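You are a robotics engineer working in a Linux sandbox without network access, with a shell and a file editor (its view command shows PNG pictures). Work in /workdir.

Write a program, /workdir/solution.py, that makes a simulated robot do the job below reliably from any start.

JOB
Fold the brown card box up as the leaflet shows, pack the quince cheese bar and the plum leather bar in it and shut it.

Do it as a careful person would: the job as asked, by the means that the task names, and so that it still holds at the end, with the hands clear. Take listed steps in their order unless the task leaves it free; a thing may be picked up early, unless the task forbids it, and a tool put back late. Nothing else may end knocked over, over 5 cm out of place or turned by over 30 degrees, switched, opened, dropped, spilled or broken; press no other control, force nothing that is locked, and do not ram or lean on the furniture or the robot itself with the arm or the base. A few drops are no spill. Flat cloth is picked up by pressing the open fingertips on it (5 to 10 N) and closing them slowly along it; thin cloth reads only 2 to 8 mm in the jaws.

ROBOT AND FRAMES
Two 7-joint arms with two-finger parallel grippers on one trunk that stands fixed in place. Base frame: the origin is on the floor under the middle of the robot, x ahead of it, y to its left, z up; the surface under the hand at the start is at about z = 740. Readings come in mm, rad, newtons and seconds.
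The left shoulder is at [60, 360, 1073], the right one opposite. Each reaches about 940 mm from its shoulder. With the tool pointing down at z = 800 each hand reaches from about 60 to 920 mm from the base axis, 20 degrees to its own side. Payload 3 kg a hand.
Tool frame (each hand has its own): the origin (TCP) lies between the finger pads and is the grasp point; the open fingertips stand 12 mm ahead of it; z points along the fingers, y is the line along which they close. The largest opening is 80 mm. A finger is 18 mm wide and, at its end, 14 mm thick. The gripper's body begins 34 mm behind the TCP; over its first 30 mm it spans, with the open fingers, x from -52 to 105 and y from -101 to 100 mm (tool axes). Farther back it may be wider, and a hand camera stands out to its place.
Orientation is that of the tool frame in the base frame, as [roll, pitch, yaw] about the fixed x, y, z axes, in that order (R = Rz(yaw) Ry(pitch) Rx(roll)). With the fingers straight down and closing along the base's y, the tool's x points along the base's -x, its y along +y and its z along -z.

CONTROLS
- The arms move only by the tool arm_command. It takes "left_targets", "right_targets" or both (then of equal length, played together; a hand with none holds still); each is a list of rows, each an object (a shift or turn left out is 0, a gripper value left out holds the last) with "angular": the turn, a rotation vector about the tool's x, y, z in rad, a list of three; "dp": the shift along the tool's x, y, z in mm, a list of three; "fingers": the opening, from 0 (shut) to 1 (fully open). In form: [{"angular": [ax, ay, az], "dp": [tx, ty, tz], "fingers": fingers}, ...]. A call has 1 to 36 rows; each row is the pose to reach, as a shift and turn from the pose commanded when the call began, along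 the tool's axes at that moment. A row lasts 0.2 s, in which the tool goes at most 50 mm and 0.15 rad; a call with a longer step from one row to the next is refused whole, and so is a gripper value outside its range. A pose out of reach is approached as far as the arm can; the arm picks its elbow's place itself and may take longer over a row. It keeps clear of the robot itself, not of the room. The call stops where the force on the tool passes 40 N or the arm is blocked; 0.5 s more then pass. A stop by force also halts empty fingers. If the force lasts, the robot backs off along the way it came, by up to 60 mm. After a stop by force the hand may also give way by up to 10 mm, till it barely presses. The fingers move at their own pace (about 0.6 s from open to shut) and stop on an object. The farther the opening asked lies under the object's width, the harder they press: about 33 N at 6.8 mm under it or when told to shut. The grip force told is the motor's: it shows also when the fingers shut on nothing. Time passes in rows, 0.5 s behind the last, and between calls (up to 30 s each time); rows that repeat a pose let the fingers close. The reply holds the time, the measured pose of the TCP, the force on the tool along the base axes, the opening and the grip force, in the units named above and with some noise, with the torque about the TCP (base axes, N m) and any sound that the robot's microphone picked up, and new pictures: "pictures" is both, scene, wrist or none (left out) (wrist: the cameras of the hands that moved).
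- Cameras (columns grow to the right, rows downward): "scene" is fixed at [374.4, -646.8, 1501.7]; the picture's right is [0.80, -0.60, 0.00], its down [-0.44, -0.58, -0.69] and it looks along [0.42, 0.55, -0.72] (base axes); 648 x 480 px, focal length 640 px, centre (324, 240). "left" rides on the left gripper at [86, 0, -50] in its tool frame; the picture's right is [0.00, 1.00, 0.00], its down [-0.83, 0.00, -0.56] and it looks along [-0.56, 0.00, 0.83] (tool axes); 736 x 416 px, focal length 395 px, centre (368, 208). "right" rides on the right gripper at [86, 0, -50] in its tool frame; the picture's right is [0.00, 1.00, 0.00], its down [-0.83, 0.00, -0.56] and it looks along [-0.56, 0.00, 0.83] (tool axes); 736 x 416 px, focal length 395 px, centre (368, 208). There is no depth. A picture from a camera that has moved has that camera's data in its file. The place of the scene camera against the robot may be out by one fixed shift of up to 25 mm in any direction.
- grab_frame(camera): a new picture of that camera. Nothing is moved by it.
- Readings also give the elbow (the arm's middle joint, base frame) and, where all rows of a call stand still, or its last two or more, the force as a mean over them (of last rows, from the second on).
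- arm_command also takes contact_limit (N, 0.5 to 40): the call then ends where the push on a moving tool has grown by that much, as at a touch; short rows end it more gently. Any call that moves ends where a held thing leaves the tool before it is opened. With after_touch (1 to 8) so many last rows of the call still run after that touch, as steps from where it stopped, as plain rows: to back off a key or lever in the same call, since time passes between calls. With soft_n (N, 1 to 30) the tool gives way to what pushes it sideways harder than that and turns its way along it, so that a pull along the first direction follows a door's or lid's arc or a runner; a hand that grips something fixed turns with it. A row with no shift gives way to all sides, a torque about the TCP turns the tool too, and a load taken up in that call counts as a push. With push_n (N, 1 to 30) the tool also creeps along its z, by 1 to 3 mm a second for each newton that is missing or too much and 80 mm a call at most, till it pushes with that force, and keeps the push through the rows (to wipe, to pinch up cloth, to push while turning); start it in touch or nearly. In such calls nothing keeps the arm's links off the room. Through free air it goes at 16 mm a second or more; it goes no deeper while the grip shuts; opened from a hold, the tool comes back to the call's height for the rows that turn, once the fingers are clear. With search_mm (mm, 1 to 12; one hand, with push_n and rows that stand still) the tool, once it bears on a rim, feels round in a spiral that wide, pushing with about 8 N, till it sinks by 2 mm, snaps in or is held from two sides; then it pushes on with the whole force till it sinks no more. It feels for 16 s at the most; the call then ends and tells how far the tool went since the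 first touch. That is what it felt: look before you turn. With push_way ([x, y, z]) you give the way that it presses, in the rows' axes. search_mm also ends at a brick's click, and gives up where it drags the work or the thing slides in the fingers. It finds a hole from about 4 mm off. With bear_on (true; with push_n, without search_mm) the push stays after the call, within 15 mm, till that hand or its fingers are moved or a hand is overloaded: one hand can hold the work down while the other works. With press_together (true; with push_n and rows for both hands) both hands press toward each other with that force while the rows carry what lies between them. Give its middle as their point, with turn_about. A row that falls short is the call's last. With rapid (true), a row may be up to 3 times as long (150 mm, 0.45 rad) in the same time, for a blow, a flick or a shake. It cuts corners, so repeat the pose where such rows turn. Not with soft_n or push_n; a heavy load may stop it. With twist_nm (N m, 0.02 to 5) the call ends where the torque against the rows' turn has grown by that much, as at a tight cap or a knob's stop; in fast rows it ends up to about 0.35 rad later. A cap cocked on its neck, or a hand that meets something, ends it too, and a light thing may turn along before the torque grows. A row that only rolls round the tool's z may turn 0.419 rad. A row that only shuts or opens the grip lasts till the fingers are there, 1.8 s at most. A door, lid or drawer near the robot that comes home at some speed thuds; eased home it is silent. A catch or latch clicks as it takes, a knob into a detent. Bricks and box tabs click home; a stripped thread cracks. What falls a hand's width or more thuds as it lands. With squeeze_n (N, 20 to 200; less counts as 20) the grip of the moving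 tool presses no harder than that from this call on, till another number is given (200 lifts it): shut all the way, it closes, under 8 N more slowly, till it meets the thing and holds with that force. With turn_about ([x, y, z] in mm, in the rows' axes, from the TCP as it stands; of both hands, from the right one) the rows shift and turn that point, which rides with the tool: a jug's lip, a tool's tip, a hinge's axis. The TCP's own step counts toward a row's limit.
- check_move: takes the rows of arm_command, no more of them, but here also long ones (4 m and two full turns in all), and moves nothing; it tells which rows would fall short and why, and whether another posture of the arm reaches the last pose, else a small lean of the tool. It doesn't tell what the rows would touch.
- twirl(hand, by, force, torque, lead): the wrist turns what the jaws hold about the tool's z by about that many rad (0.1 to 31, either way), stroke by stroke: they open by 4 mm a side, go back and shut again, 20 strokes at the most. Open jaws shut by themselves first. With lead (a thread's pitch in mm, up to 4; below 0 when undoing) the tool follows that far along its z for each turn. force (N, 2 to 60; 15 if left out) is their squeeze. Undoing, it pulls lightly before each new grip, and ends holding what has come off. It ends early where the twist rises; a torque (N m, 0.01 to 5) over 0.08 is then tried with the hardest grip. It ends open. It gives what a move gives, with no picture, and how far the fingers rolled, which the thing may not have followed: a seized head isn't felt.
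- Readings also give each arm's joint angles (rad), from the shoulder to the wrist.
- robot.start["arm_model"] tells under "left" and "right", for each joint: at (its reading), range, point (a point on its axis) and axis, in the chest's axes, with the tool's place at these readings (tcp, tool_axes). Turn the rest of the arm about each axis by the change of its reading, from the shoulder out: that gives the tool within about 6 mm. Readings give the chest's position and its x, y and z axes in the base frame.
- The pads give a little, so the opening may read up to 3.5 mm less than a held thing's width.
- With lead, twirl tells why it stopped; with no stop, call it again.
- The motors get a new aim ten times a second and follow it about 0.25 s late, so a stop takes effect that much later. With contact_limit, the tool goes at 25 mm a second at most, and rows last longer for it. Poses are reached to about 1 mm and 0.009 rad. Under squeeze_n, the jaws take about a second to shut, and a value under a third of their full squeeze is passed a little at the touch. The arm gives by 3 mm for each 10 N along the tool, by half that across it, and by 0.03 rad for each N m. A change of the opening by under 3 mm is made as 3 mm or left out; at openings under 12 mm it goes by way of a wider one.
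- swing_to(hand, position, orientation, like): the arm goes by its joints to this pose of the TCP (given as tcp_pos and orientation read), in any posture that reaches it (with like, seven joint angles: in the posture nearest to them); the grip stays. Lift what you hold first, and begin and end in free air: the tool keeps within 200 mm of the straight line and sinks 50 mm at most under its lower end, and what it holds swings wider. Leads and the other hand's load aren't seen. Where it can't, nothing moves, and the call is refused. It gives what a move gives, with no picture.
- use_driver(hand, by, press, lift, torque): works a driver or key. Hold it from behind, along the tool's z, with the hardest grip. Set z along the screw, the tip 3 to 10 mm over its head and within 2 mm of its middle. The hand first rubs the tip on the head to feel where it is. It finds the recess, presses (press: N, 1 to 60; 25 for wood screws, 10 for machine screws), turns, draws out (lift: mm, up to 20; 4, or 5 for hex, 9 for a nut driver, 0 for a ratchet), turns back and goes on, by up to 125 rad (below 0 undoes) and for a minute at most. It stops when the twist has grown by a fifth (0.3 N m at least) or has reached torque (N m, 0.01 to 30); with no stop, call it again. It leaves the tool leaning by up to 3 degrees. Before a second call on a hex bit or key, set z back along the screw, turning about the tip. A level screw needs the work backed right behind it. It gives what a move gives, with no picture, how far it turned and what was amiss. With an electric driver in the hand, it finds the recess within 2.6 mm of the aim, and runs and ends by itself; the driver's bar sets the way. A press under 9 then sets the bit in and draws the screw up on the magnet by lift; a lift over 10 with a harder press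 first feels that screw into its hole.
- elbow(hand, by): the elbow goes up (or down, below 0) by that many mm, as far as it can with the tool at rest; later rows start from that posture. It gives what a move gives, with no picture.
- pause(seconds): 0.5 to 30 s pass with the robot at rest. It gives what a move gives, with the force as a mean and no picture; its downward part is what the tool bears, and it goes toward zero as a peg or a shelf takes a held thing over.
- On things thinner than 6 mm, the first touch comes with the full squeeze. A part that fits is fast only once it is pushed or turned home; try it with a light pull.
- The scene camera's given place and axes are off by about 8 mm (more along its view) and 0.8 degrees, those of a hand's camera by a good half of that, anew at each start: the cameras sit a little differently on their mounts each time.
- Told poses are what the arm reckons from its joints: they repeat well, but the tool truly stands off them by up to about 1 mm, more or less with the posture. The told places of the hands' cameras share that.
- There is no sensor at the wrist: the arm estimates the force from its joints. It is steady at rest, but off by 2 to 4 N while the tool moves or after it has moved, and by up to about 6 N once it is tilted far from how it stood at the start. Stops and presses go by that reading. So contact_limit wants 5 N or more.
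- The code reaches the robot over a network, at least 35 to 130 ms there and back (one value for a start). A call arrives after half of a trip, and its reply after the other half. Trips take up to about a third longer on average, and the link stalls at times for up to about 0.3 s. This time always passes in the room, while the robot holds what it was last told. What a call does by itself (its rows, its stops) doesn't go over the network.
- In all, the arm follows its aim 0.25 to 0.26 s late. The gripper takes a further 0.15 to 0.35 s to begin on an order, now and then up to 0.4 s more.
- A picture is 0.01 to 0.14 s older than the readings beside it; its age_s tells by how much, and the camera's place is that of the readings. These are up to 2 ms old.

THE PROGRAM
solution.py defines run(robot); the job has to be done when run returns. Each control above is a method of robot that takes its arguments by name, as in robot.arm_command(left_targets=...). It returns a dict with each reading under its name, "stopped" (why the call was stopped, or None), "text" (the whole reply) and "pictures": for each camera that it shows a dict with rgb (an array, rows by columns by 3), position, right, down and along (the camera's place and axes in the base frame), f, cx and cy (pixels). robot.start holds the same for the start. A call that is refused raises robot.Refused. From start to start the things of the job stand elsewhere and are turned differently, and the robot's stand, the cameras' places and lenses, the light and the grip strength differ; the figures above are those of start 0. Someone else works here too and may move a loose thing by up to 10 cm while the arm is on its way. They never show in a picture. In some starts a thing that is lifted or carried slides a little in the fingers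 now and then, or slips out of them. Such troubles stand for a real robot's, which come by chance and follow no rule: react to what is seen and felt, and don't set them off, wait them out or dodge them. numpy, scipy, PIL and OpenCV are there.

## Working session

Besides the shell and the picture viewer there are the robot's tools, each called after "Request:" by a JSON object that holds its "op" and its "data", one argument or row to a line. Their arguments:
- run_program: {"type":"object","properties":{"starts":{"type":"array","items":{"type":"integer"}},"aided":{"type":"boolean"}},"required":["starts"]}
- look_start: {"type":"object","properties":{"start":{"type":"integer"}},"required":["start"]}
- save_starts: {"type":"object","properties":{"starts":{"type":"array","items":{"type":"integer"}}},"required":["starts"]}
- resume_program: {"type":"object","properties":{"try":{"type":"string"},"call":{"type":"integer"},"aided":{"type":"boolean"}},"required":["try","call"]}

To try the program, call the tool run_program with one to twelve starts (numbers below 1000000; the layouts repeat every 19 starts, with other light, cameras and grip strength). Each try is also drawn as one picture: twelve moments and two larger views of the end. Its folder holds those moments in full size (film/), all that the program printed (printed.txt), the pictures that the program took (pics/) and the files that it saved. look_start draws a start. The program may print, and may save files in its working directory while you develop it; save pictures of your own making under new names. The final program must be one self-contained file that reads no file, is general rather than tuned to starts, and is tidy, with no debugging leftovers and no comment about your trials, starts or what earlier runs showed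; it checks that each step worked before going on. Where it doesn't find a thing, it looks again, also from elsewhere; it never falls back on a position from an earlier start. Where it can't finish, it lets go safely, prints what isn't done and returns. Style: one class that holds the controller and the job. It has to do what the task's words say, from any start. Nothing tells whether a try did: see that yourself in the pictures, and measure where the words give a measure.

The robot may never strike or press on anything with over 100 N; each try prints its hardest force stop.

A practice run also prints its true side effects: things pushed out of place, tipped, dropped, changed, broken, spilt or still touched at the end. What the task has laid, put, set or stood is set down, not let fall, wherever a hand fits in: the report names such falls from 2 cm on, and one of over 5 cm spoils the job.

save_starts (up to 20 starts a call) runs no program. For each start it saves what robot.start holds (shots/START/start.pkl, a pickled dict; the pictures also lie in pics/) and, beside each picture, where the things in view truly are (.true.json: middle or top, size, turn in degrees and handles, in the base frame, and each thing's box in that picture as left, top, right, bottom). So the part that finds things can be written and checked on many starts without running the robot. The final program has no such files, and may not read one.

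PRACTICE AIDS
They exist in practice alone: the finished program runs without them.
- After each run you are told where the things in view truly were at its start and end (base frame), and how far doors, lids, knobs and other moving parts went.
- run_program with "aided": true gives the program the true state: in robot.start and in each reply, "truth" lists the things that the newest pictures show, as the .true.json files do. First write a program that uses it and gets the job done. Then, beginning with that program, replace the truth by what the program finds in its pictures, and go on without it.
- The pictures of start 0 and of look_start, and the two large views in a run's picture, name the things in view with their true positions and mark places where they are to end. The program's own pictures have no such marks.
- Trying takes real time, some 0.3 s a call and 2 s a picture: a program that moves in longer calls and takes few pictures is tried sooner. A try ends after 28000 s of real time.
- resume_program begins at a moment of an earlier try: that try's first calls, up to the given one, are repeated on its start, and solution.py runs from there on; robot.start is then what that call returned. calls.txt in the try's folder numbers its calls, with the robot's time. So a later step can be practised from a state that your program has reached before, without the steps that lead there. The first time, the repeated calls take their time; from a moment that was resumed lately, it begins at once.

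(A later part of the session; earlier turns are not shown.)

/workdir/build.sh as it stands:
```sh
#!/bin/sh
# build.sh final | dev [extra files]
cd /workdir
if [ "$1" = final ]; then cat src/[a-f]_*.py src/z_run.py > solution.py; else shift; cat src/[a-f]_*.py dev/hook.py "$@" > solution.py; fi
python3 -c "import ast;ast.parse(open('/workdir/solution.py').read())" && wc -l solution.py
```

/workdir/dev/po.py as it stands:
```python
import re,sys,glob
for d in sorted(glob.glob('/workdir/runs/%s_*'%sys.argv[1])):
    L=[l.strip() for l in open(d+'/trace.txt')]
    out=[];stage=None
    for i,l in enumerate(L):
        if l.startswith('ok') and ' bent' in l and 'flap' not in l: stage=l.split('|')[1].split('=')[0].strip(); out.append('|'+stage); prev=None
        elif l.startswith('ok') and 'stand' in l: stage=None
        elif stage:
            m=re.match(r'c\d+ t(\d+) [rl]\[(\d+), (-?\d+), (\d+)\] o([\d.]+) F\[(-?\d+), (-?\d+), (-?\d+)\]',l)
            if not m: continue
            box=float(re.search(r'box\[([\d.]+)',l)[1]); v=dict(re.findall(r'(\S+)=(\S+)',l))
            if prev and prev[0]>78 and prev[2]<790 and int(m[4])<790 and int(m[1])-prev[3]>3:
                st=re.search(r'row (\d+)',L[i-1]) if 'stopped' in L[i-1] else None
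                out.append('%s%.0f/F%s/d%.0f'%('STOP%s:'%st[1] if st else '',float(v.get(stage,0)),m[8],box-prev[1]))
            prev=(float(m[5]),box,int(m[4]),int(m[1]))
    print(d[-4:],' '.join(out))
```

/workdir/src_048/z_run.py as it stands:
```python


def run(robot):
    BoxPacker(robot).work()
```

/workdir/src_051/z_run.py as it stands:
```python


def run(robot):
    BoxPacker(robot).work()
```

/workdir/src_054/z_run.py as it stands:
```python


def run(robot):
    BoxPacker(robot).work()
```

Request:
{"op": "run_program", "data": {
  "starts": [1611,1650,1673,1712,1752,1792,1831,1874,1914,1948,1985,2022],
  "aided": true
}}

```text
start 1611: the program ran to its end; ended at 904 s after 399 calls; force stops 1, the hardest at 40 N; side effects: none; picture: runs/056_start1611/film.png
truly, at the start (base frame, mm): brown card box middle [716.0, -325.0, 741.0], turned 177.0 degrees; quince cheese bar middle [699.0, 141.0, 750.0], turned -130.0 degrees; brown card box inside top [716.0, -327.0, 743.0], turned 177.0 degrees; plum leather bar middle [646.0, -64.0, 750.0], turned 0.0 degrees; brown card box right side middle [601.0, -319.0, 741.0], turned to 0.0 degrees (shut 90.0, open 0.0); brown card box right back ear middle [595.0, -429.0, 741.0], turned to 0.0 degrees (shut 90.0, open 0.0); brown card box right front ear middle [607.0, -206.0, 741.0], turned to -0.0 degrees (shut 90.0, open 0.0); brown card box back wall middle [710.0, -436.0, 741.0], turned to -0.0 degrees (shut 90.0, open 0.0); brown card box right lid wing middle [599.0, -538.0, 741.0], turned to 0.0 degrees (shut 90.0, open 0.0); brown card box front wall middle [722.0, -214.0, 741.0], turned to -0.0 degrees (shut 90.0, open 0.0); brown card box wall top middle [724.0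, -187.0, 741.0], turned to -0.0 degrees (shut 90.0, open 0.0); brown card box lid middle [705.0, -541.0, 741.0], turned to 0.0 degrees (shut 90.0, open 0.0); brown card box inner wall middle [725.0, -160.0, 741.0], turned to 0.0 degrees (shut 90.0, open 0.0); brown card box left side middle [832.0, -331.0, 741.0], turned to 0.0 degrees (shut 90.0, open 0.0); brown card box left back ear middle [826.0, -441.0, 741.0], turned to 0.0 degrees (shut 90.0, open 0.0); brown card box left front ear middle [838.0, -219.0, 741.0], turned to -0.0 degrees (shut 90.0, open 0.0)
truly, at the end (base frame, mm): brown card box wall top middle [618.0, 282.0, 790.0], turned to 80.1 degrees (shut 90.0, open 0.0); brown card box front wall middle [618.0, 285.0, 766.0], turned to 89.5 degrees (shut 90.0, open 0.0); brown card box inner wall middle [618.0, 278.0, 767.0], turned to 98.9 degrees (shut 90.0, open 0.0); brown card box lid flap middle [618.0, 274.0, 768.0], turned to 87.7 degrees (shut 90.0, open 0.0); brown card box lid middle [619.0, 192.0, 789.0], turned to 92.2 degrees (shut 90.0, open 0.0); brown card box right lid wing middle [532.0, 194.0, 770.0], turned to 92.3 degrees (shut 90.0, open 0.0); brown card box right side middle [527.0, 197.0, 766.0], turned to 89.2 degrees (shut 90.0, open 0.0); brown card box left side middle [710.0, 199.0, 766.0], turned to 89.5 degrees (shut 90.0, open 0.0); brown card box back wall middle [620.0, 111.0, 766.0], turned to 88.4 degrees (shut 90.0, open 0.0); leaflet middle [1008.0, -380.0, 873.0], turned -77.0 degrees
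truly, parts that move: brown card box right side turns from 90 (shut) to 0 (open) degrees: 0 at the start, 0 to 148.8 on the way, 89.2 at the end; brown card box right back ear turns from 90 (shut) to 0 (open) degrees: 0 at the start, -30.7 to 147.2 on the way, 89.5 at the end; brown card box right front ear turns from 90 (shut) to 0 (open) degrees: -0 at the start, -30.1 to 147.4 on the way, 89.6 at the end; brown card box back wall turns from 90 (shut) to 0 (open) degrees: -0 at the start, -0.2 to 90.5 on the way, 88.4 at the end; brown card box right lid wing turns from 90 (shut) to 0 (open) degrees: 0 at the start, 0 to 155.6 on the way, 92.3 at the end; brown card box front wall turns from 90 (shut) to 0 (open) degrees: -0 at the start, -2.7 to 90.7 on the way, 89.5 at the end; brown card box wall top turns from 90 (shut) to 0 (open) degrees: -0 at the start, -0.1 to 98.2 on the way, 80.1 at the end; brown card box lid turns from 90 (shut) to 0 (open) degrees: 0 at the start, -2.3 to 92.2 on the way, 92.2 at the end
Moving the plum leather bar: the plum leather bar is not in the fingers
The box is folded, packed and shut.

start 1650: the program ran to its end; ended at 826 s after 365 calls; force stops 1, the hardest at 40 N; side effects: none; picture: runs/056_start1650/film.png
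truly, at the start (base frame, mm): brown card box middle [715.0, -208.0, 741.0], turned 172.0 degrees; quince cheese bar middle [609.0, 119.0, 750.0], turned 79.0 degrees; brown card box inside top [715.0, -210.0, 743.0], turned 172.0 degrees; plum leather bar middle [769.0, 155.0, 750.0], turned 141.0 degrees; brown card box right back ear middle [585.0, -301.0, 741.0], turned to 0.0 degrees (shut 90.0, open 0.0); brown card box right side middle [601.0, -192.0, 741.0], turned to 0.0 degrees (shut 90.0, open 0.0); brown card box right lid wing middle [579.0, -410.0, 741.0], turned to 0.0 degrees (shut 90.0, open 0.0); brown card box back wall middle [699.0, -318.0, 741.0], turned to -0.0 degrees (shut 90.0, open 0.0); brown card box lid middle [684.0, -422.0, 741.0], turned to 0.0 degrees (shut 90.0, open 0.0); brown card box right front ear middle [617.0, -80.0, 741.0], turned to -0.0 degrees (shut 90.0, open 0.0); brown card box front wall middle [731.0, -99.0, 741.0], turned to -0.0 degrees (shut 90.0, open 0.0); brown card box lid flap middle [669.0, -522.0, 741.0], turned to 0.0 degrees (shut 90.0, open 0.0); brown card box inner wall middle [739.0, -45.0, 741.0], turned to 0.0 degrees (shut 90.0, open 0.0); brown card box wall top middle [735.0, -72.0, 741.0], turned to -0.0 degrees (shut 90.0, open 0.0); brown card box left back ear middle [813.0, -334.0, 741.0], turned to 0.0 degrees (shut 90.0, open 0.0); brown card box left lid wing middle [788.0, -441.0, 741.0], turned to 0.0 degrees (shut 90.0, open 0.0)
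truly, at the end (base frame, mm): brown card box wall top middle [612.0, 289.0, 790.0], turned to 80.0 degrees (shut 90.0, open 0.0); brown card box front wall middle [612.0, 293.0, 766.0], turned to 89.5 degrees (shut 90.0, open 0.0); brown card box inner wall middle [612.0, 286.0, 767.0], turned to 99.0 degrees (shut 90.0, open 0.0); brown card box lid flap middle [612.0, 281.0, 767.0], turned to 86.6 degrees (shut 90.0, open 0.0); brown card box lid middle [613.0, 199.0, 788.0], turned to 93.2 degrees (shut 90.0, open 0.0); brown card box right lid wing middle [526.0, 201.0, 769.0], turned to 90.7 degrees (shut 90.0, open 0.0); brown card box right side middle [521.0, 205.0, 766.0], turned to 89.4 degrees (shut 90.0, open 0.0); brown card box left side middle [704.0, 207.0, 766.0], turned to 89.6 degrees (shut 90.0, open 0.0); brown card box back wall middle [614.0, 119.0, 766.0], turned to 88.0 degrees (shut 90.0, open 0.0)
truly, parts that move: brown card box right back ear turns from 90 (shut) to 0 (open) degrees: 0 at the start, -27.8 to 146.6 on the way, 89.4 at the end; brown card box right side turns from 90 (shut) to 0 (open) degrees: 0 at the start, 0 to 148 on the way, 89.4 at the end; brown card box right lid wing turns from 90 (shut) to 0 (open) degrees: 0 at the start, 0 to 153 on the way, 90.7 at the end; brown card box back wall turns from 90 (shut) to 0 (open) degrees: -0 at the start, -0.7 to 90.5 on the way, 88 at the end; brown card box lid turns from 90 (shut) to 0 (open) degrees: 0 at the start, -2.3 to 93.2 on the way, 93.2 at the end; brown card box right front ear turns from 90 (shut) to 0 (open) degrees: -0 at the start, -27.8 to 147.3 on the way, 89.6 at the end; brown card box front wall turns from 90 (shut) to 0 (open) degrees: -0 at the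 start, -2.5 to 90.8 on the way, 89.5 at the end; brown card box lid flap turns from 90 (shut) to 0 (open) degrees: 0 at the start, 0 to 105.2 on the way, 86.6 at the end
The box is folded, packed and shut.

start 1673: the program ran to its end; ended at 834 s after 386 calls; force stops 1, the hardest at 40 N; side effects: none; picture: runs/056_start1673/film.png
truly, at the start (base frame, mm): brown card box middle [676.0, -277.0, 741.0], turned 160.0 degrees; quince cheese bar middle [605.0, 43.0, 750.0], turned -126.0 degrees; brown card box inside top [676.0, -278.0, 743.0], turned 160.0 degrees; plum leather bar middle [833.0, 47.0, 750.0], turned 43.0 degrees; brown card box right back ear middle [531.0, -342.0, 741.0], turned to 0.0 degrees (shut 90.0, open 0.0); brown card box back wall middle [639.0, -381.0, 741.0], turned to -0.0 degrees (shut 90.0, open 0.0); brown card box right side middle [567.0, -238.0, 741.0], turned to 0.0 degrees (shut 90.0, open 0.0); brown card box right lid wing middle [503.0, -448.0, 741.0], turned to 0.0 degrees (shut 90.0, open 0.0); brown card box lid middle [604.0, -480.0, 741.0], turned to 0.0 degrees (shut 90.0, open 0.0); brown card box left back ear middle [748.0, -419.0, 741.0], turned to 0.0 degrees (shut 90.0, open 0.0); brown card box left side middle [785.0, -316.0, 741.0], turned to 0.0 degrees (shut 90.0, open 0.0); brown card box right front ear middle [605.0, -132.0, 741.0], turned to -0.0 degrees (shut 90.0, open 0.0); brown card box front wall middle [714.0, -172.0, 741.0], turned to -0.0 degrees (shut 90.0, open 0.0); brown card box left lid wing middle [702.0, -519.0, 741.0], turned to 0.0 degrees (shut 90.0, open 0.0); brown card box lid flap middle [570.0, -576.0, 741.0], turned to 0.0 degrees (shut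 90.0, open 0.0); brown card box wall top middle [723.0, -147.0, 741.0], turned to -0.0 degrees (shut 90.0, open 0.0)
truly, at the end (base frame, mm): brown card box wall top middle [616.0, 280.0, 790.0], turned to 80.4 degrees (shut 90.0, open 0.0); brown card box front wall middle [616.0, 283.0, 766.0], turned to 89.5 degrees (shut 90.0, open 0.0); brown card box inner wall middle [616.0, 276.0, 767.0], turned to 98.7 degrees (shut 90.0, open 0.0); brown card box lid flap middle [616.0, 271.0, 769.0], turned to 86.8 degrees (shut 90.0, open 0.0); brown card box lid middle [616.0, 189.0, 789.0], turned to 92.9 degrees (shut 90.0, open 0.0); brown card box right lid wing middle [530.0, 192.0, 770.0], turned to 92.2 degrees (shut 90.0, open 0.0); brown card box right side middle [524.0, 196.0, 766.0], turned to 89.2 degrees (shut 90.0, open 0.0); brown card box left side middle [708.0, 196.0, 766.0], turned to 89.4 degrees (shut 90.0, open 0.0); brown card box back wall middle [616.0, 109.0, 766.0], turned to 87.4 degrees (shut 90.0, open 0.0)
truly, parts that move: brown card box right back ear turns from 90 (shut) to 0 (open) degrees: 0 at the start, -27.9 to 147.4 on the way, 89.5 at the end; brown card box back wall turns from 90 (shut) to 0 (open) degrees: -0 at the start, -0.3 to 90.5 on the way, 87.4 at the end; brown card box right side turns from 90 (shut) to 0 (open) degrees: 0 at the start, 0 to 146.5 on the way, 89.2 at the end; brown card box right lid wing turns from 90 (shut) to 0 (open) degrees: 0 at the start, 0 to 155.5 on the way, 92.2 at the end; brown card box lid turns from 90 (shut) to 0 (open) degrees: 0 at the start, -2.3 to 92.9 on the way, 92.9 at the end; brown card box left back ear turns from 90 (shut) to 0 (open) degrees: 0 at the start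, -26.7 to 147.4 on the way, 89.4 at the end; brown card box left side turns from 90 (shut) to 0 (open) degrees: 0 at the start, 0 to 145.7 on the way, 89.4 at the end; brown card box right front ear turns from 90 (shut) to 0 (open) degrees: -0 at the start, -27.9 to 147.1 on the way, 89.6 at the end
Moving the plum leather bar: the left hand was stopped: stopped in row 1 (left hand): the force on the tool passed its limit at 40 N (the readings are from after the stop); the commanded pose is now the measured one
The box is folded, packed and shut.

start 1712: the program ran to its end; ended at 840 s after 386 calls; force stops 0; side effects: none; picture: runs/056_start1712/film.png
truly, at the start (base frame, mm): brown card box middle [647.0, -337.0, 741.0], turned 177.0 degrees; quince cheese bar middle [622.0, -62.0, 750.0], turned 83.0 degrees; brown card box inside top [647.0, -339.0, 743.0], turned 177.0 degrees; plum leather bar middle [744.0, -57.0, 750.0], turned 173.0 degrees; brown card box right side middle [532.0, -331.0, 741.0], turned to -0.0 degrees (shut 90.0, open 0.0); brown card box right back ear middle [526.0, -441.0, 741.0], turned to 0.0 degrees (shut 90.0, open 0.0); brown card box right front ear middle [538.0, -219.0, 741.0], turned to -0.0 degrees (shut 90.0, open 0.0); brown card box inner wall middle [656.0, -173.0, 741.0], turned to 0.0 degrees (shut 90.0, open 0.0); brown card box back wall middle [641.0, -448.0, 741.0], turned to -0.0 degrees (shut 90.0, open 0.0); brown card box front wall middle [653.0, -227.0, 741.0], turned to -0.0 degrees (shut 90.0, open 0.0); brown card box right lid wing middle [530.0, -551.0, 741.0], turned to 0.0 degrees (shut 90.0, open 0.0); brown card box wall top middle [655.0, -199.0, 741.0], turned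 to -0.0 degrees (shut 90.0, open 0.0); brown card box lid middle [636.0, -553.0, 741.0], turned to 0.0 degrees (shut 90.0, open 0.0); brown card box left front ear middle [769.0, -231.0, 741.0], turned to -0.0 degrees (shut 90.0, open 0.0)
truly, at the end (base frame, mm): brown card box wall top middle [616.0, 279.0, 790.0], turned to 80.0 degrees (shut 90.0, open 0.0); brown card box front wall middle [616.0, 282.0, 766.0], turned to 89.5 degrees (shut 90.0, open 0.0); brown card box inner wall middle [616.0, 275.0, 767.0], turned to 99.0 degrees (shut 90.0, open 0.0); brown card box lid flap middle [616.0, 271.0, 768.0], turned to 86.4 degrees (shut 90.0, open 0.0); brown card box lid middle [616.0, 188.0, 788.0], turned to 93.3 degrees (shut 90.0, open 0.0); brown card box right lid wing middle [530.0, 191.0, 770.0], turned to 92.3 degrees (shut 90.0, open 0.0); brown card box right side middle [524.0, 195.0, 766.0], turned to 89.3 degrees (shut 90.0, open 0.0); brown card box left side middle [708.0, 196.0, 766.0], turned to 89.3 degrees (shut 90.0, open 0.0); brown card box back wall middle [616.0, 108.0, 766.0], turned to 87.4 degrees (shut 90.0, open 0.0)
truly, parts that move: brown card box right side turns from 90 (shut) to 0 (open) degrees: -0 at the start, -0 to 150 on the way, 89.3 at the end; brown card box right back ear turns from 90 (shut) to 0 (open) degrees: 0 at the start, -41.6 to 146.5 on the way, 89.5 at the end; brown card box right front ear turns from 90 (shut) to 0 (open) degrees: -0 at the start, -41.7 to 147.5 on the way, 89.6 at the end; brown card box inner wall turns from 90 (shut) to 0 (open) degrees: 0 at the start, 0 to 109.6 on the way, 99 at the end; brown card box back wall turns from 90 (shut) to 0 (open) degrees: -0 at the start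, -0.2 to 90.5 on the way, 87.4 at the end; brown card box front wall turns from 90 (shut) to 0 (open) degrees: -0 at the start, -2.7 to 90.7 on the way, 89.5 at the end; brown card box right lid wing turns from 90 (shut) to 0 (open) degrees: 0 at the start, 0 to 155.6 on the way, 92.3 at the end; brown card box wall top turns from 90 (shut) to 0 (open) degrees: -0 at the start, -0 to 98.1 on the way, 80 at the end
The box is folded, packed and shut.

start 1752: the program ran to its end; ended at 878 s after 393 calls; force stops 1, the hardest at 40 N; side effects: none; picture: runs/056_start1752/film.png
truly, at the start (base frame, mm): brown card box middle [691.0, -253.0, 741.0], turned 155.0 degrees; quince cheese bar middle [600.0, 0.0, 750.0], turned -157.0 degrees; brown card box inside top [690.0, -254.0, 743.0], turned 155.0 degrees; plum leather bar middle [768.0, 27.0, 750.0], turned 27.0 degrees; brown card box right lid wing middle [503.0, -408.0, 741.0], turned to 0.0 degrees (shut 90.0, open 0.0); brown card box right back ear middle [540.0, -304.0, 741.0], turned to 0.0 degrees (shut 90.0, open 0.0); brown card box right side middle [586.0, -204.0, 741.0], turned to 0.0 degrees (shut 90.0, open 0.0); brown card box lid middle [600.0, -449.0, 741.0], turned to 0.0 degrees (shut 90.0, open 0.0); brown card box back wall middle [644.0, -353.0, 741.0], turned to -0.0 degrees (shut 90.0, open 0.0); brown card box lid flap middle [558.0, -541.0, 741.0], turned to 0.0 degrees (shut 90.0, open 0.0); brown card box right front ear middle [633.0, -102.0, 741.0], turned to -0.0 degrees (shut 90.0, open 0.0); brown card box left lid wing middle [695.0, -496.0, 741.0], turned to 0.0 degrees (shut 90.0, open 0.0); brown card box left back ear middle [749.0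, -401.0, 741.0], turned to 0.0 degrees (shut 90.0, open 0.0)
truly, at the end (base frame, mm): brown card box wall top middle [618.0, 282.0, 790.0], turned to 80.7 degrees (shut 90.0, open 0.0); brown card box front wall middle [618.0, 285.0, 766.0], turned to 89.5 degrees (shut 90.0, open 0.0); brown card box inner wall middle [618.0, 278.0, 767.0], turned to 98.4 degrees (shut 90.0, open 0.0); brown card box lid flap middle [618.0, 273.0, 768.0], turned to 86.4 degrees (shut 90.0, open 0.0); brown card box lid middle [619.0, 191.0, 788.0], turned to 93.3 degrees (shut 90.0, open 0.0); brown card box right lid wing middle [533.0, 193.0, 770.0], turned to 91.5 degrees (shut 90.0, open 0.0); brown card box right side middle [527.0, 197.0, 766.0], turned to 89.3 degrees (shut 90.0, open 0.0); brown card box left side middle [711.0, 199.0, 766.0], turned to 89.5 degrees (shut 90.0, open 0.0); brown card box back wall middle [620.0, 110.0, 766.0], turned to 87.4 degrees (shut 90.0, open 0.0)
truly, parts that move: brown card box right lid wing turns from 90 (shut) to 0 (open) degrees: 0 at the start, 0 to 154.3 on the way, 91.5 at the end; brown card box right back ear turns from 90 (shut) to 0 (open) degrees: 0 at the start, -28.2 to 146.9 on the way, 89.5 at the end; brown card box right side turns from 90 (shut) to 0 (open) degrees: 0 at the start, 0 to 148.2 on the way, 89.3 at the end; brown card box lid turns from 90 (shut) to 0 (open) degrees: 0 at the start, -2.3 to 93.3 on the way, 93.3 at the end; brown card box back wall turns from 90 (shut) to 0 (open) degrees: -0 at the start, -0.3 to 90.5 on the way, 87.4 at the end; brown card box lid flap turns from 90 (shut) to 0 (open) degrees: 0 at the start, -0.1 to 109.8 on the way, 86.4 at the end; brown card box right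 front ear turns from 90 (shut) to 0 (open) degrees: -0 at the start, -27.8 to 147.1 on the way, 89.6 at the end; brown card box left lid wing turns from 90 (shut) to 0 (open) degrees: 0 at the start, 0 to 157.7 on the way, 93.2 at the end
Moving the plum leather bar: the left hand was stopped: stopped in row 5 (left hand): the force on the tool changed by as much as was asked; the commanded pose now lies on the row's line, as far along as the tool got
While a side does not stand: the right hand was stopped: stopped in row 21 (right hand): the force on the tool passed its limit at 40 N (the readings are from after the stop); the commanded pose is now the measured one
The box is folded, packed and shut.

start 1792: the program ran to its end; ended at 874 s after 398 calls; force stops 1, the hardest at 40 N; side effects: none; picture: runs/056_start1792/film.png
truly, at the start (base frame, mm): brown card box middle [675.0, -325.0, 741.0], turned 157.0 degrees; quince cheese bar middle [661.0, -37.0, 750.0], turned -21.0 degrees; brown card box inside top [675.0, -327.0, 743.0], turned 157.0 degrees; plum leather bar middle [848.0, -23.0, 750.0], turned -107.0 degrees; brown card box right back ear middle [526.0, -382.0, 741.0], turned to 0.0 degrees (shut 90.0, open 0.0); brown card box right lid wing middle [493.0, -486.0, 741.0], turned to 0.0 degrees (shut 90.0, open 0.0); brown card box right side middle [569.0, -280.0, 741.0], turned to 0.0 degrees (shut 90.0, open 0.0); brown card box back wall middle [632.0, -427.0, 741.0], turned to -0.0 degrees (shut 90.0, open 0.0); brown card box lid middle [591.0, -524.0, 741.0], turned to -0.0 degrees (shut 90.0, open 0.0); brown card box right front ear middle [612.0, -177.0, 741.0], turned to -0.0 degrees (shut 90.0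, open 0.0)
truly, at the end (base frame, mm): brown card box wall top middle [615.0, 283.0, 790.0], turned to 82.6 degrees (shut 90.0, open 0.0); brown card box front wall middle [615.0, 286.0, 766.0], turned to 89.4 degrees (shut 90.0, open 0.0); brown card box inner wall middle [615.0, 279.0, 767.0], turned to 96.5 degrees (shut 90.0, open 0.0); brown card box lid flap middle [615.0, 274.0, 769.0], turned to 86.6 degrees (shut 90.0, open 0.0); brown card box lid middle [614.0, 192.0, 789.0], turned to 93.0 degrees (shut 90.0, open 0.0); brown card box right lid wing middle [528.0, 195.0, 770.0], turned to 90.5 degrees (shut 90.0, open 0.0); brown card box right side middle [523.0, 199.0, 766.0], turned to 89.3 degrees (shut 90.0, open 0.0); brown card box left side middle [706.0, 199.0, 766.0], turned to 89.4 degrees (shut 90.0, open 0.0); brown card box back wall middle [614.0, 111.0, 766.0], turned to 87.4 degrees (shut 90.0, open 0.0); leaflet middle [989.0, -344.0, 873.0], turned -94.0 degrees
truly, parts that move: brown card box right back ear turns from 90 (shut) to 0 (open) degrees: 0 at the start, -38.8 to 147.3 on the way, 89.4 at the end; brown card box right lid wing turns from 90 (shut) to 0 (open) degrees: 0 at the start, 0 to 153 on the way, 90.5 at the end; brown card box right side turns from 90 (shut) to 0 (open) degrees: 0 at the start, 0 to 149.3 on the way, 89.3 at the end; brown card box back wall turns from 90 (shut) to 0 (open) degrees: -0 at the start, -0.5 to 90.5 on the way, 87.4 at the end; brown card box lid turns from 90 (shut) to 0 (open) degrees: -0 at the start, -2.3 to 93 on the way, 93 at the end; brown card box right front ear turns from 90 (shut) to 0 (open) degrees: -0 at the start, -38.8 to 147.3 on the way, 89.6 at the end; brown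 card box front wall turns from 90 (shut) to 0 (open) degrees: -0 at the start, -1.7 to 90.7 on the way, 89.4 at the end; brown card box wall top turns from 90 (shut) to 0 (open) degrees: -0 at the start, -0.1 to 98.2 on the way, 82.6 at the end
Moving the quince cheese bar: the left hand was stopped: stopped in row 6 (left hand): the held thing left the tool; the commanded pose is now the measured one
The box is folded, packed and shut.

start 1831: the program ran to its end; ended at 914 s after 431 calls; force stops 0; side effects: none; picture: runs/056_start1831/film.png
truly, at the start (base frame, mm): brown card box middle [701.0, -188.0, 741.0], turned -178.0 degrees; quince cheese bar middle [660.0, 140.0, 750.0], turned -129.0 degrees; brown card box inside top [701.0, -190.0, 743.0], turned -178.0 degrees; plum leather bar middle [881.0, 165.0, 750.0], turned 116.0 degrees; brown card box right back ear middle [590.0, -303.0, 741.0], turned to 0.0 degrees (shut 90.0, open 0.0); brown card box right side middle [585.0, -193.0, 741.0], turned to 0.0 degrees (shut 90.0, open 0.0); brown card box right lid wing middle [604.0, -412.0, 741.0], turned to 0.0 degrees (shut 90.0, open 0.0); brown card box back wall middle [705.0, -299.0, 741.0], turned to -0.0 degrees (shut 90.0, open 0.0); brown card box right front ear middle [581.0, -81.0, 741.0], turned to -0.0 degrees (shut 90.0, open 0.0); brown card box lid middle [710.0, -404.0, 741.0], turned to 0.0 degrees (shut 90.0, open 0.0); brown card box front wall middle [696.0, -78.0, 741.0], turned to -0.0 degrees (shut 90.0, open 0.0); brown card box lid flap middle [714.0, -505.0, 741.0], turned to 0.0 degrees (shut 90.0, open 0.0); brown card box wall top middle [695.0, -50.0, 741.0], turned to -0.0 degrees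 (shut 90.0, open 0.0); brown card box left back ear middle [821.0, -294.0, 741.0], turned to 0.0 degrees (shut 90.0, open 0.0); brown card box left side middle [816.0, -184.0, 741.0], turned to 0.0 degrees (shut 90.0, open 0.0); brown card box inner wall middle [694.0, -23.0, 741.0], turned to 0.0 degrees (shut 90.0, open 0.0)
truly, at the end (base frame, mm): brown card box wall top middle [612.0, 282.0, 790.0], turned to 80.1 degrees (shut 90.0, open 0.0); brown card box front wall middle [612.0, 285.0, 766.0], turned to 89.5 degrees (shut 90.0, open 0.0); brown card box inner wall middle [612.0, 278.0, 767.0], turned to 98.9 degrees (shut 90.0, open 0.0); brown card box lid flap middle [612.0, 274.0, 768.0], turned to 86.5 degrees (shut 90.0, open 0.0); brown card box lid middle [612.0, 191.0, 789.0], turned to 93.2 degrees (shut 90.0, open 0.0); brown card box right lid wing middle [526.0, 194.0, 770.0], turned to 91.7 degrees (shut 90.0, open 0.0); brown card box right side middle [520.0, 198.0, 766.0], turned to 89.3 degrees (shut 90.0, open 0.0); brown card box left side middle [704.0, 199.0, 766.0], turned to 89.3 degrees (shut 90.0, open 0.0); brown card box back wall middle [612.0, 111.0, 766.0], turned to 87.4 degrees (shut 90.0, open 0.0)
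truly, parts that move: brown card box right back ear turns from 90 (shut) to 0 (open) degrees: 0 at the start, -28.8 to 146.9 on the way, 89.5 at the end; brown card box right side turns from 90 (shut) to 0 (open) degrees: 0 at the start, 0 to 148.4 on the way, 89.3 at the end; brown card box right lid wing turns from 90 (shut) to 0 (open) degrees: 0 at the start, 0 to 155.1 on the way, 91.7 at the end; brown card box back wall turns from 90 (shut) to 0 (open) degrees: -0 at the start, -0.3 to 90.5 on the way, 87.4 at the end; brown card box right front ear turns from 90 (shut) to 0 (open) degrees: -0 at the start, -28.3 to 147.3 on the way, 89.6 at the end; brown card box lid turns from 90 (shut) to 0 (open) degrees: 0 at the start, -2.3 to 93.2 on the way, 93.2 at the end; brown card box front wall turns from 90 (shut) to 0 (open) degrees: -0 at the start, -1.4 to 90.8 on the way, 89.5 at the end; brown card box lid flap turns from 90 (shut) to 0 (open) degrees: 0 at the start, -0.1 to 110 on the way, 86.5 at the end
The box is folded, packed and shut.

start 1874: the program ran to its end; ended at 829 s after 374 calls; force stops 1, the hardest at 40 N; side effects: none; picture: runs/056_start1874/film.png
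truly, at the start (base frame, mm): brown card box middle [701.0, -136.0, 741.0], turned 177.0 degrees; quince cheese bar middle [732.0, 117.0, 750.0], turned -113.0 degrees; brown card box inside top [701.0, -138.0, 743.0], turned 177.0 degrees; plum leather bar middle [885.0, 94.0, 750.0], turned 111.0 degrees; brown card box right back ear middle [581.0, -240.0, 741.0], turned to 0.0 degrees (shut 90.0, open 0.0); brown card box right side middle [586.0, -130.0, 741.0], turned to 0.0 degrees (shut 90.0, open 0.0); brown card box right lid wing middle [585.0, -350.0, 741.0], turned to 0.0 degrees (shut 90.0, open 0.0); brown card box back wall middle [696.0, -246.0, 741.0], turned to -0.0 degrees (shut 90.0, open 0.0); brown card box right front ear middle [591.0, -18.0, 741.0], turned to -0.0 degrees (shut 90.0, open 0.0); brown card box inner wall middle [709.0, 29.0, 741.0], turned to 0.0 degrees (shut 90.0, open 0.0); brown card box lid middle [691.0, -352.0, 741.0], turned to 0.0 degrees (shut 90.0, open 0.0); brown card box wall top middle [708.0, 2.0, 741.0], turned to -0.0 degrees (shut 90.0, open 0.0); brown card box front wall middle [707.0, -25.0, 741.0], turned to -0.0 degrees (shut 90.0, open 0.0); brown card box left back ear middle [811.0, -252.0, 741.0], turned to 0.0 degrees (shut 90.0, open 0.0); brown card box left side middle [817.0, -142.0, 741.0], turned to 0.0 degrees (shut 90.0, open 0.0); brown card box lid flap middle [686.0, -453.0, 741.0], turned to 0.0 degrees (shut 90.0, open 0.0)
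truly, at the end (base frame, mm): brown card box wall top middle [615.0, 282.0, 790.0], turned to 79.9 degrees (shut 90.0, open 0.0); brown card box front wall middle [615.0, 285.0, 766.0], turned to 89.5 degrees (shut 90.0, open 0.0); brown card box inner wall middle [616.0, 278.0, 767.0], turned to 99.1 degrees (shut 90.0, open 0.0); brown card box lid flap middle [616.0, 274.0, 768.0], turned to 87.8 degrees (shut 90.0, open 0.0); brown card box lid middle [616.0, 192.0, 789.0], turned to 92.1 degrees (shut 90.0, open 0.0); brown card box right lid wing middle [531.0, 194.0, 770.0], turned to 93.7 degrees (shut 90.0, open 0.0); brown card box right side middle [524.0, 197.0, 766.0], turned to 89.2 degrees (shut 90.0, open 0.0); brown card box left side middle [708.0, 199.0, 766.0], turned to 89.3 degrees (shut 90.0, open 0.0); brown card box back wall middle [617.0, 111.0, 766.0], turned to 88.4 degrees (shut 90.0, open 0.0)
truly, parts that move: brown card box right back ear turns from 90 (shut) to 0 (open) degrees: 0 at the start, -27.9 to 146.9 on the way, 89.5 at the end; brown card box right side turns from 90 (shut) to 0 (open) degrees: 0 at the start, 0 to 146.7 on the way, 89.2 at the end; brown card box right lid wing turns from 90 (shut) to 0 (open) degrees: 0 at the start, 0 to 157.9 on the way, 93.7 at the end; brown card box back wall turns from 90 (shut) to 0 (open) degrees: -0 at the start, -1.3 to 90.5 on the way, 88.4 at the end; brown card box right front ear turns from 90 (shut) to 0 (open) degrees: -0 at the start, -27.9 to 147.5 on the way, 89.6 at the end; brown card box inner wall turns from 90 (shut) to 0 (open) degrees: 0 at the start, 0 to 111.4 on the way, 99.1 at the end; brown card box lid turns from 90 (shut) to 0 (open) degrees: 0 at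 the start, -2.3 to 92.1 on the way, 92.1 at the end; brown card box wall top turns from 90 (shut) to 0 (open) degrees: -0 at the start, -0.1 to 98.1 on the way, 79.9 at the end
While a side does not stand: the right hand was stopped: stopped in row 5 (right hand): the force on the tool passed its limit at 40 N (the readings are from after the stop); the commanded pose is now the measured one
The box is folded, packed and shut.

start 1914: the program ran to its end; ended at 905 s after 405 calls; force stops 3, the hardest at 40 N; side effects: none; picture: runs/056_start1914/film.png
truly, at the start (base frame, mm): brown card box middle [729.0, -227.0, 741.0], turned -179.0 degrees; quince cheese bar middle [818.0, 205.0, 750.0], turned -9.0 degrees; brown card box inside top [729.0, -229.0, 743.0], turned -179.0 degrees; plum leather bar middle [890.0, 90.0, 750.0], turned -19.0 degrees; brown card box right side middle [613.0, -229.0, 741.0], turned to 0.0 degrees (shut 90.0, open 0.0); brown card box right back ear middle [615.0, -339.0, 741.0], turned to 0.0 degrees (shut 90.0, open 0.0); brown card box right front ear middle [612.0, -117.0, 741.0], turned to -0.0 degrees (shut 90.0, open 0.0); brown card box right lid wing middle [626.0, -448.0, 741.0], turned to 0.0 degrees (shut 90.0, open 0.0); brown card box back wall middle [730.0, -338.0, 741.0], turned to -0.0 degrees (shut 90.0, open 0.0); brown card box front wall middle [727.0, -117.0, 741.0], turned to -0.0 degrees (shut 90.0, open 0.0); brown card box inner wall middle [726.0, -62.0, 741.0], turned to 0.0 degrees (shut 90.0, open 0.0); brown card box wall top middle [727.0, -89.0, 741.0], turned to -0.0 degrees (shut 90.0, open 0.0); brown card box lid middle [732.0, -444.0, 741.0], turned to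 0.0 degrees (shut 90.0, open 0.0); brown card box left side middle [844.0, -226.0, 741.0], turned to 0.0 degrees (shut 90.0, open 0.0)
truly, at the end (base frame, mm): brown card box wall top middle [615.0, 283.0, 790.0], turned to 81.2 degrees (shut 90.0, open 0.0); brown card box front wall middle [615.0, 286.0, 766.0], turned to 89.5 degrees (shut 90.0, open 0.0); brown card box inner wall middle [615.0, 279.0, 767.0], turned to 97.9 degrees (shut 90.0, open 0.0); brown card box lid flap middle [615.0, 275.0, 767.0], turned to 88.5 degrees (shut 90.0, open 0.0); brown card box lid middle [615.0, 194.0, 788.0], turned to 91.6 degrees (shut 90.0, open 0.0); brown card box right lid wing middle [528.0, 197.0, 769.0], turned to 90.8 degrees (shut 90.0, open 0.0); brown card box right side middle [523.0, 199.0, 766.0], turned to 89.3 degrees (shut 90.0, open 0.0); brown card box left side middle [707.0, 199.0, 766.0], turned to 89.6 degrees (shut 90.0, open 0.0); brown card box back wall middle [615.0, 112.0, 766.0], turned to 89.4 degrees (shut 90.0, open 0.0)
truly, parts that move: brown card box right side turns from 90 (shut) to 0 (open) degrees: 0 at the start, 0 to 149.3 on the way, 89.3 at the end; brown card box right back ear turns from 90 (shut) to 0 (open) degrees: 0 at the start, -32.6 to 146 on the way, 89.5 at the end; brown card box right front ear turns from 90 (shut) to 0 (open) degrees: -0 at the start, -32.1 to 147.3 on the way, 89.6 at the end; brown card box right lid wing turns from 90 (shut) to 0 (open) degrees: 0 at the start, 0 to 153.1 on the way, 90.8 at the end; brown card box back wall turns from 90 (shut) to 0 (open) degrees: -0 at the start, -0.6 to 90.5 on the way, 89.4 at the end; brown card box front wall turns from 90 (shut) to 0 (open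) degrees: -0 at the start, -2.6 to 90.7 on the way, 89.5 at the end; brown card box inner wall turns from 90 (shut) to 0 (open) degrees: 0 at the start, 0 to 110 on the way, 97.9 at the end; brown card box wall top turns from 90 (shut) to 0 (open) degrees: -0 at the start, -0.1 to 97.8 on the way, 81.2 at the end
While a side is not bent: the right hand was stopped: stopped in row 4 (right hand): the force on the tool passed its limit at 40 N (the readings are from after the stop); the commanded pose is now the measured one
While a side does not stand: the right hand was stopped: stopped in row 17 (right hand): the force on the tool passed its limit at 40 N (the readings are from after the stop); the commanded pose is now the measured one
The box is folded, packed and shut.

start 1948: the program ran to its end; ended at 852 s after 376 calls; force stops 1, the hardest at 40 N; side effects: none; picture: runs/056_start1948/film.png
truly, at the start (base frame, mm): brown card box middle [691.0, -228.0, 741.0], turned -158.0 degrees; quince cheese bar middle [692.0, 91.0, 750.0], turned -135.0 degrees; brown card box inside top [692.0, -229.0, 743.0], turned -158.0 degrees; plum leather bar middle [870.0, 74.0, 750.0], turned 106.0 degrees; brown card box right back ear middle [625.0, -373.0, 741.0], turned to 0.0 degrees (shut 90.0, open 0.0); brown card box right side middle [584.0, -270.0, 741.0], turned to 0.0 degrees (shut 90.0, open 0.0); brown card box right lid wing middle [674.0, -470.0, 741.0], turned to 0.0 degrees (shut 90.0, open 0.0); brown card box back wall middle [732.0, -330.0, 741.0], turned to -0.0 degrees (shut 90.0, open 0.0); brown card box inner wall middle [630.0, -74.0, 741.0], turned to 0.0 degrees (shut 90.0, open 0.0); brown card box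 lid middle [771.0, -428.0, 741.0], turned to 0.0 degrees (shut 90.0, open 0.0); brown card box left front ear middle [757.0, -80.0, 741.0], turned to -0.0 degrees (shut 90.0, open 0.0); brown card box right front ear middle [542.0, -166.0, 741.0], turned to -0.0 degrees (shut 90.0, open 0.0); brown card box wall top middle [640.0, -99.0, 741.0], turned to -0.0 degrees (shut 90.0, open 0.0); brown card box front wall middle [650.0, -125.0, 741.0], turned to -0.0 degrees (shut 90.0, open 0.0); brown card box lid flap middle [808.0, -522.0, 741.0], turned to 0.0 degrees (shut 90.0, open 0.0)
truly, at the end (base frame, mm): brown card box wall top middle [610.0, 283.0, 790.0], turned to 81.0 degrees (shut 90.0, open 0.0); brown card box front wall middle [610.0, 286.0, 766.0], turned to 89.5 degrees (shut 90.0, open 0.0); brown card box inner wall middle [610.0, 279.0, 767.0], turned to 98.1 degrees (shut 90.0, open 0.0); brown card box lid flap middle [610.0, 275.0, 767.0], turned to 86.3 degrees (shut 90.0, open 0.0); brown card box lid middle [611.0, 193.0, 788.0], turned to 93.4 degrees (shut 90.0, open 0.0); brown card box right lid wing middle [525.0, 194.0, 769.0], turned to 91.5 degrees (shut 90.0, open 0.0); brown card box right side middle [519.0, 198.0, 766.0], turned to 89.4 degrees (shut 90.0, open 0.0); brown card box left side middle [703.0, 201.0, 766.0], turned to 89.4 degrees (shut 90.0, open 0.0); brown card box back wall middle [612.0, 112.0, 766.0], turned to 87.7 degrees (shut 90.0, open 0.0); leaflet middle [1004.0, -303.0, 873.0], turned -73.0 degrees
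truly, parts that move: brown card box right back ear turns from 90 (shut) to 0 (open) degrees: 0 at the start, -25.6 to 146.7 on the way, 89.4 at the end; brown card box right side turns from 90 (shut) to 0 (open) degrees: 0 at the start, 0 to 145.4 on the way, 89.4 at the end; brown card box right lid wing turns from 90 (shut) to 0 (open) degrees: 0 at the start, 0 to 154.3 on the way, 91.5 at the end; brown card box back wall turns from 90 (shut) to 0 (open) degrees: -0 at the start, -0.9 to 90.5 on the way, 87.7 at the end; brown card box inner wall turns from 90 (shut) to 0 (open) degrees: 0 at the start, 0 to 109 on the way, 98.1 at the end; brown card box lid turns from 90 (shut) to 0 (open) degrees: 0 at the start, -2.4 to 93.4 on the way, 93.4 at the end; brown card box left front ear turns from 90 (shut) to 0 (open) degrees: -0 at the start, -26.6 to 147 on the way, 89.6 at the end; brown card box right front ear turns from 90 (shut) to 0 (open) degrees: -0 at the start, -25.6 to 147.5 on the way, 89.6 at the end
While a side is not bent: the right hand was stopped: stopped in row 8 (right hand): the force on the tool passed its limit at 40 N (the readings are from after the stop); the commanded pose is now the measured one
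The box is folded, packed and shut.

start 1985: the program ran to its end; ended at 860 s after 389 calls; force stops 0; side effects: none; picture: runs/056_start1985/film.png
truly, at the start (base frame, mm): brown card box middle [701.0, -274.0, 741.0], turned 148.0 degrees; quince cheese bar middle [710.0, -15.0, 750.0], turned -58.0 degrees; brown card box inside top [700.0, -275.0, 743.0], turned 148.0 degrees; plum leather bar middle [911.0, -126.0, 750.0], turned -66.0 degrees; brown card box back wall middle [643.0, -368.0, 741.0], turned to -0.0 degrees (shut 90.0, open 0.0); brown card box right back ear middle [545.0, -307.0, 741.0], turned to 0.0 degrees (shut 90.0, open 0.0); brown card box lid middle [587.0, -458.0, 741.0], turned to 0.0 degrees (shut 90.0, open 0.0); brown card box right lid wing middle [496.0, -405.0, 741.0], turned to 0.0 degrees (shut 90.0, open 0.0); brown card box right side middle [603.0, -213.0, 741.0], turned to 0.0 degrees (shut 90.0, open 0.0); brown card box left back ear middle [741.0, -428.0, 741.0], turned to 0.0 degrees (shut 90.0, open 0.0); brown card box left lid wing middle [675.0, -516.0, 741.0], turned to 0.0 degrees (shut 90.0, open 0.0); brown card box lid flap middle [534.0, -544.0, 741.0], turned to 0.0 degrees (shut 90.0, open 0.0); brown card box left side middle [800.0, -335.0, 741.0], turned to 0.0 degrees (shut 90.0, open 0.0); brown card box right front ear middle [662.0, -118.0, 741.0], turned to -0.0 degrees (shut 90.0, open 0.0); brown card box front wall middle [760.0, -180.0, 741.0], turned to -0.0 degrees (shut 90.0, open 0.0); brown card box wall top middle [774.0, -157.0, 741.0], turned to -0.0 degrees (shut 90.0, open 0.0)
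truly, at the end (base frame, mm): brown card box wall top middle [615.0, 282.0, 790.0], turned to 79.9 degrees (shut 90.0, open 0.0); brown card box front wall middle [615.0, 285.0, 766.0], turned to 89.5 degrees (shut 90.0, open 0.0); brown card box inner wall middle [615.0, 278.0, 767.0], turned to 99.1 degrees (shut 90.0, open 0.0); brown card box lid flap middle [615.0, 274.0, 766.0], turned to 85.9 degrees (shut 90.0, open 0.0); brown card box lid middle [617.0, 191.0, 788.0], turned to 93.8 degrees (shut 90.0, open 0.0); brown card box right lid wing middle [531.0, 192.0, 769.0], turned to 91.6 degrees (shut 90.0, open 0.0); brown card box right side middle [525.0, 196.0, 766.0], turned to 89.4 degrees (shut 90.0, open 0.0); brown card box left side middle [709.0, 200.0, 766.0], turned to 89.5 degrees (shut 90.0, open 0.0); brown card box back wall middle [619.0, 111.0, 766.0], turned to 87.4 degrees (shut 90.0, open 0.0)
truly, parts that move: brown card box back wall turns from 90 (shut) to 0 (open) degrees: -0 at the start, -0.3 to 90.5 on the way, 87.4 at the end; brown card box right back ear turns from 90 (shut) to 0 (open) degrees: 0 at the start, -28.3 to 146.7 on the way, 89.5 at the end; brown card box lid turns from 90 (shut) to 0 (open) degrees: 0 at the start, -2.3 to 93.8 on the way, 93.8 at the end; brown card box right lid wing turns from 90 (shut) to 0 (open) degrees: 0 at the start, 0 to 154.9 on the way, 91.6 at the end; brown card box right side turns from 90 (shut) to 0 (open) degrees: 0 at the start, 0 to 148.3 on the way, 89.4 at the end; brown card box left back ear turns from 90 (shut) to 0 (open) degrees: 0 at the start, -32.4 to 147.6 on the way, 89.4 at the end; brown card box left lid wing turns from 90 (shut) to 0 (open) degrees: 0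 at the start, 0 to 154 on the way, 91 at the end; brown card box lid flap turns from 90 (shut) to 0 (open) degrees: 0 at the start, -0.2 to 108.1 on the way, 85.9 at the end
The box is folded, packed and shut.

start 2022: the program ran to its end; ended at 822 s after 379 calls; force stops 1, the hardest at 40 N; side effects: none; picture: runs/056_start2022/film.png
truly, at the start (base frame, mm): brown card box middle [699.0, -194.0, 741.0], turned 180.0 degrees; quince cheese bar middle [585.0, 156.0, 750.0], turned 87.0 degrees; brown card box inside top [699.0, -196.0, 743.0], turned 180.0 degrees; plum leather bar middle [702.0, 111.0, 750.0], turned 79.0 degrees; brown card box right back ear middle [583.0, -304.0, 741.0], turned to 0.0 degrees (shut 90.0, open 0.0); brown card box right side middle [584.0, -194.0, 741.0], turned to 0.0 degrees (shut 90.0, open 0.0); brown card box right lid wing middle [592.0, -413.0, 741.0], turned to 0.0 degrees (shut 90.0, open 0.0); brown card box right front ear middle [585.0, -81.0, 741.0], turned to -0.0 degrees (shut 90.0, open 0.0); brown card box back wall middle [699.0, -305.0, 741.0], turned to -0.0 degrees (shut 90.0, open 0.0); brown card box lid middle [698.0, -411.0, 741.0], turned to 0.0 degrees (shut 90.0, open 0.0); brown card box front wall middle [700.0, -84.0, 741.0], turned to -0.0 degrees (shut 90.0, open 0.0); brown card box wall top middle [700.0, -56.0, 741.0], turned to -0.0 degrees (shut 90.0, open 0.0); brown card box inner wall middle [700.0, -29.0, 741.0], turned to 0.0 degrees (shut 90.0, open 0.0); brown card box left back ear middle [814.0, -305.0, 741.0], turned to 0.0 degrees (shut 90.0, open 0.0); brown card box left side middle [815.0, -195.0, 741.0], turned to 0.0 degrees (shut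 90.0, open 0.0); brown card box lid flap middle [697.0, -512.0, 741.0], turned to 0.0 degrees (shut 90.0, open 0.0)
truly, at the end (base frame, mm): brown card box wall top middle [610.0, 281.0, 790.0], turned to 80.2 degrees (shut 90.0, open 0.0); brown card box front wall middle [610.0, 285.0, 766.0], turned to 89.5 degrees (shut 90.0, open 0.0); brown card box inner wall middle [610.0, 278.0, 767.0], turned to 98.8 degrees (shut 90.0, open 0.0); brown card box lid flap middle [610.0, 274.0, 769.0], turned to 88.3 degrees (shut 90.0, open 0.0); brown card box lid middle [612.0, 192.0, 789.0], turned to 91.6 degrees (shut 90.0, open 0.0); brown card box right lid wing middle [526.0, 193.0, 770.0], turned to 93.8 degrees (shut 90.0, open 0.0); brown card box right side middle [520.0, 196.0, 766.0], turned to 89.2 degrees (shut 90.0, open 0.0); brown card box left side middle [704.0, 200.0, 766.0], turned to 89.5 degrees (shut 90.0, open 0.0); brown card box back wall middle [613.0, 111.0, 766.0], turned to 88.7 degrees (shut 90.0, open 0.0); leaflet middle [996.0, -297.0, 873.0], turned -86.0 degrees
truly, parts that move: brown card box right back ear turns from 90 (shut) to 0 (open) degrees: 0 at the start, -27.9 to 147.2 on the way, 89.5 at the end; brown card box right side turns from 90 (shut) to 0 (open) degrees: 0 at the start, 0 to 146.4 on the way, 89.2 at the end; brown card box right lid wing turns from 90 (shut) to 0 (open) degrees: 0 at the start, 0 to 157.9 on the way, 93.8 at the end; brown card box right front ear turns from 90 (shut) to 0 (open) degrees: -0 at the start, -27.9 to 147.1 on the way, 89.6 at the end; brown card box back wall turns from 90 (shut) to 0 (open) degrees: -0 at the start, -1.2 to 90.5 on the way, 88.7 at the end; brown card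 box lid turns from 90 (shut) to 0 (open) degrees: 0 at the start, -2.3 to 91.6 on the way, 91.6 at the end; brown card box front wall turns from 90 (shut) to 0 (open) degrees: -0 at the start, -0 to 90.7 on the way, 89.5 at the end; brown card box wall top turns from 90 (shut) to 0 (open) degrees: -0 at the start, -0.1 to 98.1 on the way, 80.2 at the end
The box is folded, packed and shut.
```

```bash
cd /workdir && cp -r src src_056 && ./build.sh final && python3 dev/po.py 056 | cut -c1-130; for f in runs/056_*/loud.txt; do grep -H 'passed its limit' $f | sed 's/runs.056_start//; s/.loud.txt//; s/: the force.*//'; done
```

```text
1134 solution.py
1611 |s- 127/F11/d6 142/F12/d8 147/F14/d3 |s+ 118/F12/d12 137/F12/d13 146/F17/d3 |w+ 136/F15/d2 158/F12/d2 |w- 138/F15/d1 156/F11/
1650 |s- 132/F14/d4 142/F16/d5 146/F16/d5 |s+ 134/F13/d4 144/F19/d4 |w+ 138/F12/d2 155/F10/d1 |w- 137/F14/d2 153/F13/d3
1673 |s- 134/F16/d2 145/F15/d3 |s+ 133/F16/d2 144/F16/d4 |w+ 135/F10/d2 158/F11/d2 |w- 139/F14/d1 156/F13/d1
1712 |s- 128/F14/d8 143/F17/d6 148/F17/d3 |s+ 134/F14/d3 144/F17/d3 |w+ 137/F13/d2 158/F10/d1 |w- 140/F14/d1 156/F10/d0
1752 |s- 110/F13/d19 139/F15/d4 144/F17/d4 |s+ STOP21:87/F1/d13 133/F13/d4 145/F15/d6 |w+ 137/F14/d1 158/F14/d2 |w- 138/F12/d2 154
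1792 |s- 128/F16/d5 144/F15/d6 147/F16/d3 |s+ 124/F15/d8 143/F18/d7 147/F17/d2 |w+ 134/F11/d1 157/F8/d1 |w- 137/F13/d1 153/F12/d1
1831 |s- 127/F10/d5 140/F12/d7 144/F17/d3 |s+ 115/F9/d14 140/F12/d8 139/F10/d12 145/F18/d4 |w+ 137/F13/d1 156/F10/d2 |w- 137/F11/d
1874 |s- 135/F14/d2 144/F17/d3 |s+ 135/F15/d2 144/F16/d3 |w+ 135/F13/d2 155/F12/d1 |w- 138/F13/d1 158/F11/d2
1914 |s- STOP17:57/F1/d18 119/F16/d8 142/F19/d6 146/F20/d2 |s+ 121/F14/d7 142/F20/d6 146/F18/d3 |w+ 135/F14/d2 157/F11/d2 |w- 131/
1948 |s- 130/F17/d5 143/F17/d6 |s+ 132/F14/d3 144/F19/d4 |w+ 133/F12/d1 155/F11/d2 |w- 134/F14/d2 154/F12/d1
1985 |s- 118/F11/d12 138/F14/d10 145/F18/d6 |s+ 134/F13/d4 142/F12/d8 146/F17/d4 |w+ 136/F13/d1 154/F10/d2 |w- 134/F15/d2 155/F9/d
2022 |s- 122/F16/d11 145/F16/d9 |s+ 128/F15/d7 142/F16/d9 146/F18/d5 |w+ 137/F14/d2 156/F14/d2 |w- 138/F16/d1 158/F12/d1
1611:  !! 200 stopped in row 7 (left hand)
1650:  !! 183 stopped in row 1 (left hand)
1673:  !! 37 stopped in row 1 (left hand)
1752:  !! 110 stopped in row 21 (right hand)
1792:  !! 210 stopped in row 7 (left hand)
1874:  !! 98 stopped in row 5 (right hand)
1914:  !! 56 stopped in row 4 (right hand)
1914:  !! 68 stopped in row 17 (right hand)
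1914:  !! 210 stopped in row 2 (left hand)
1948:  !! 50 stopped in row 8 (right hand)
2022:  !! 194 stopped in row 1 (left hand)
```

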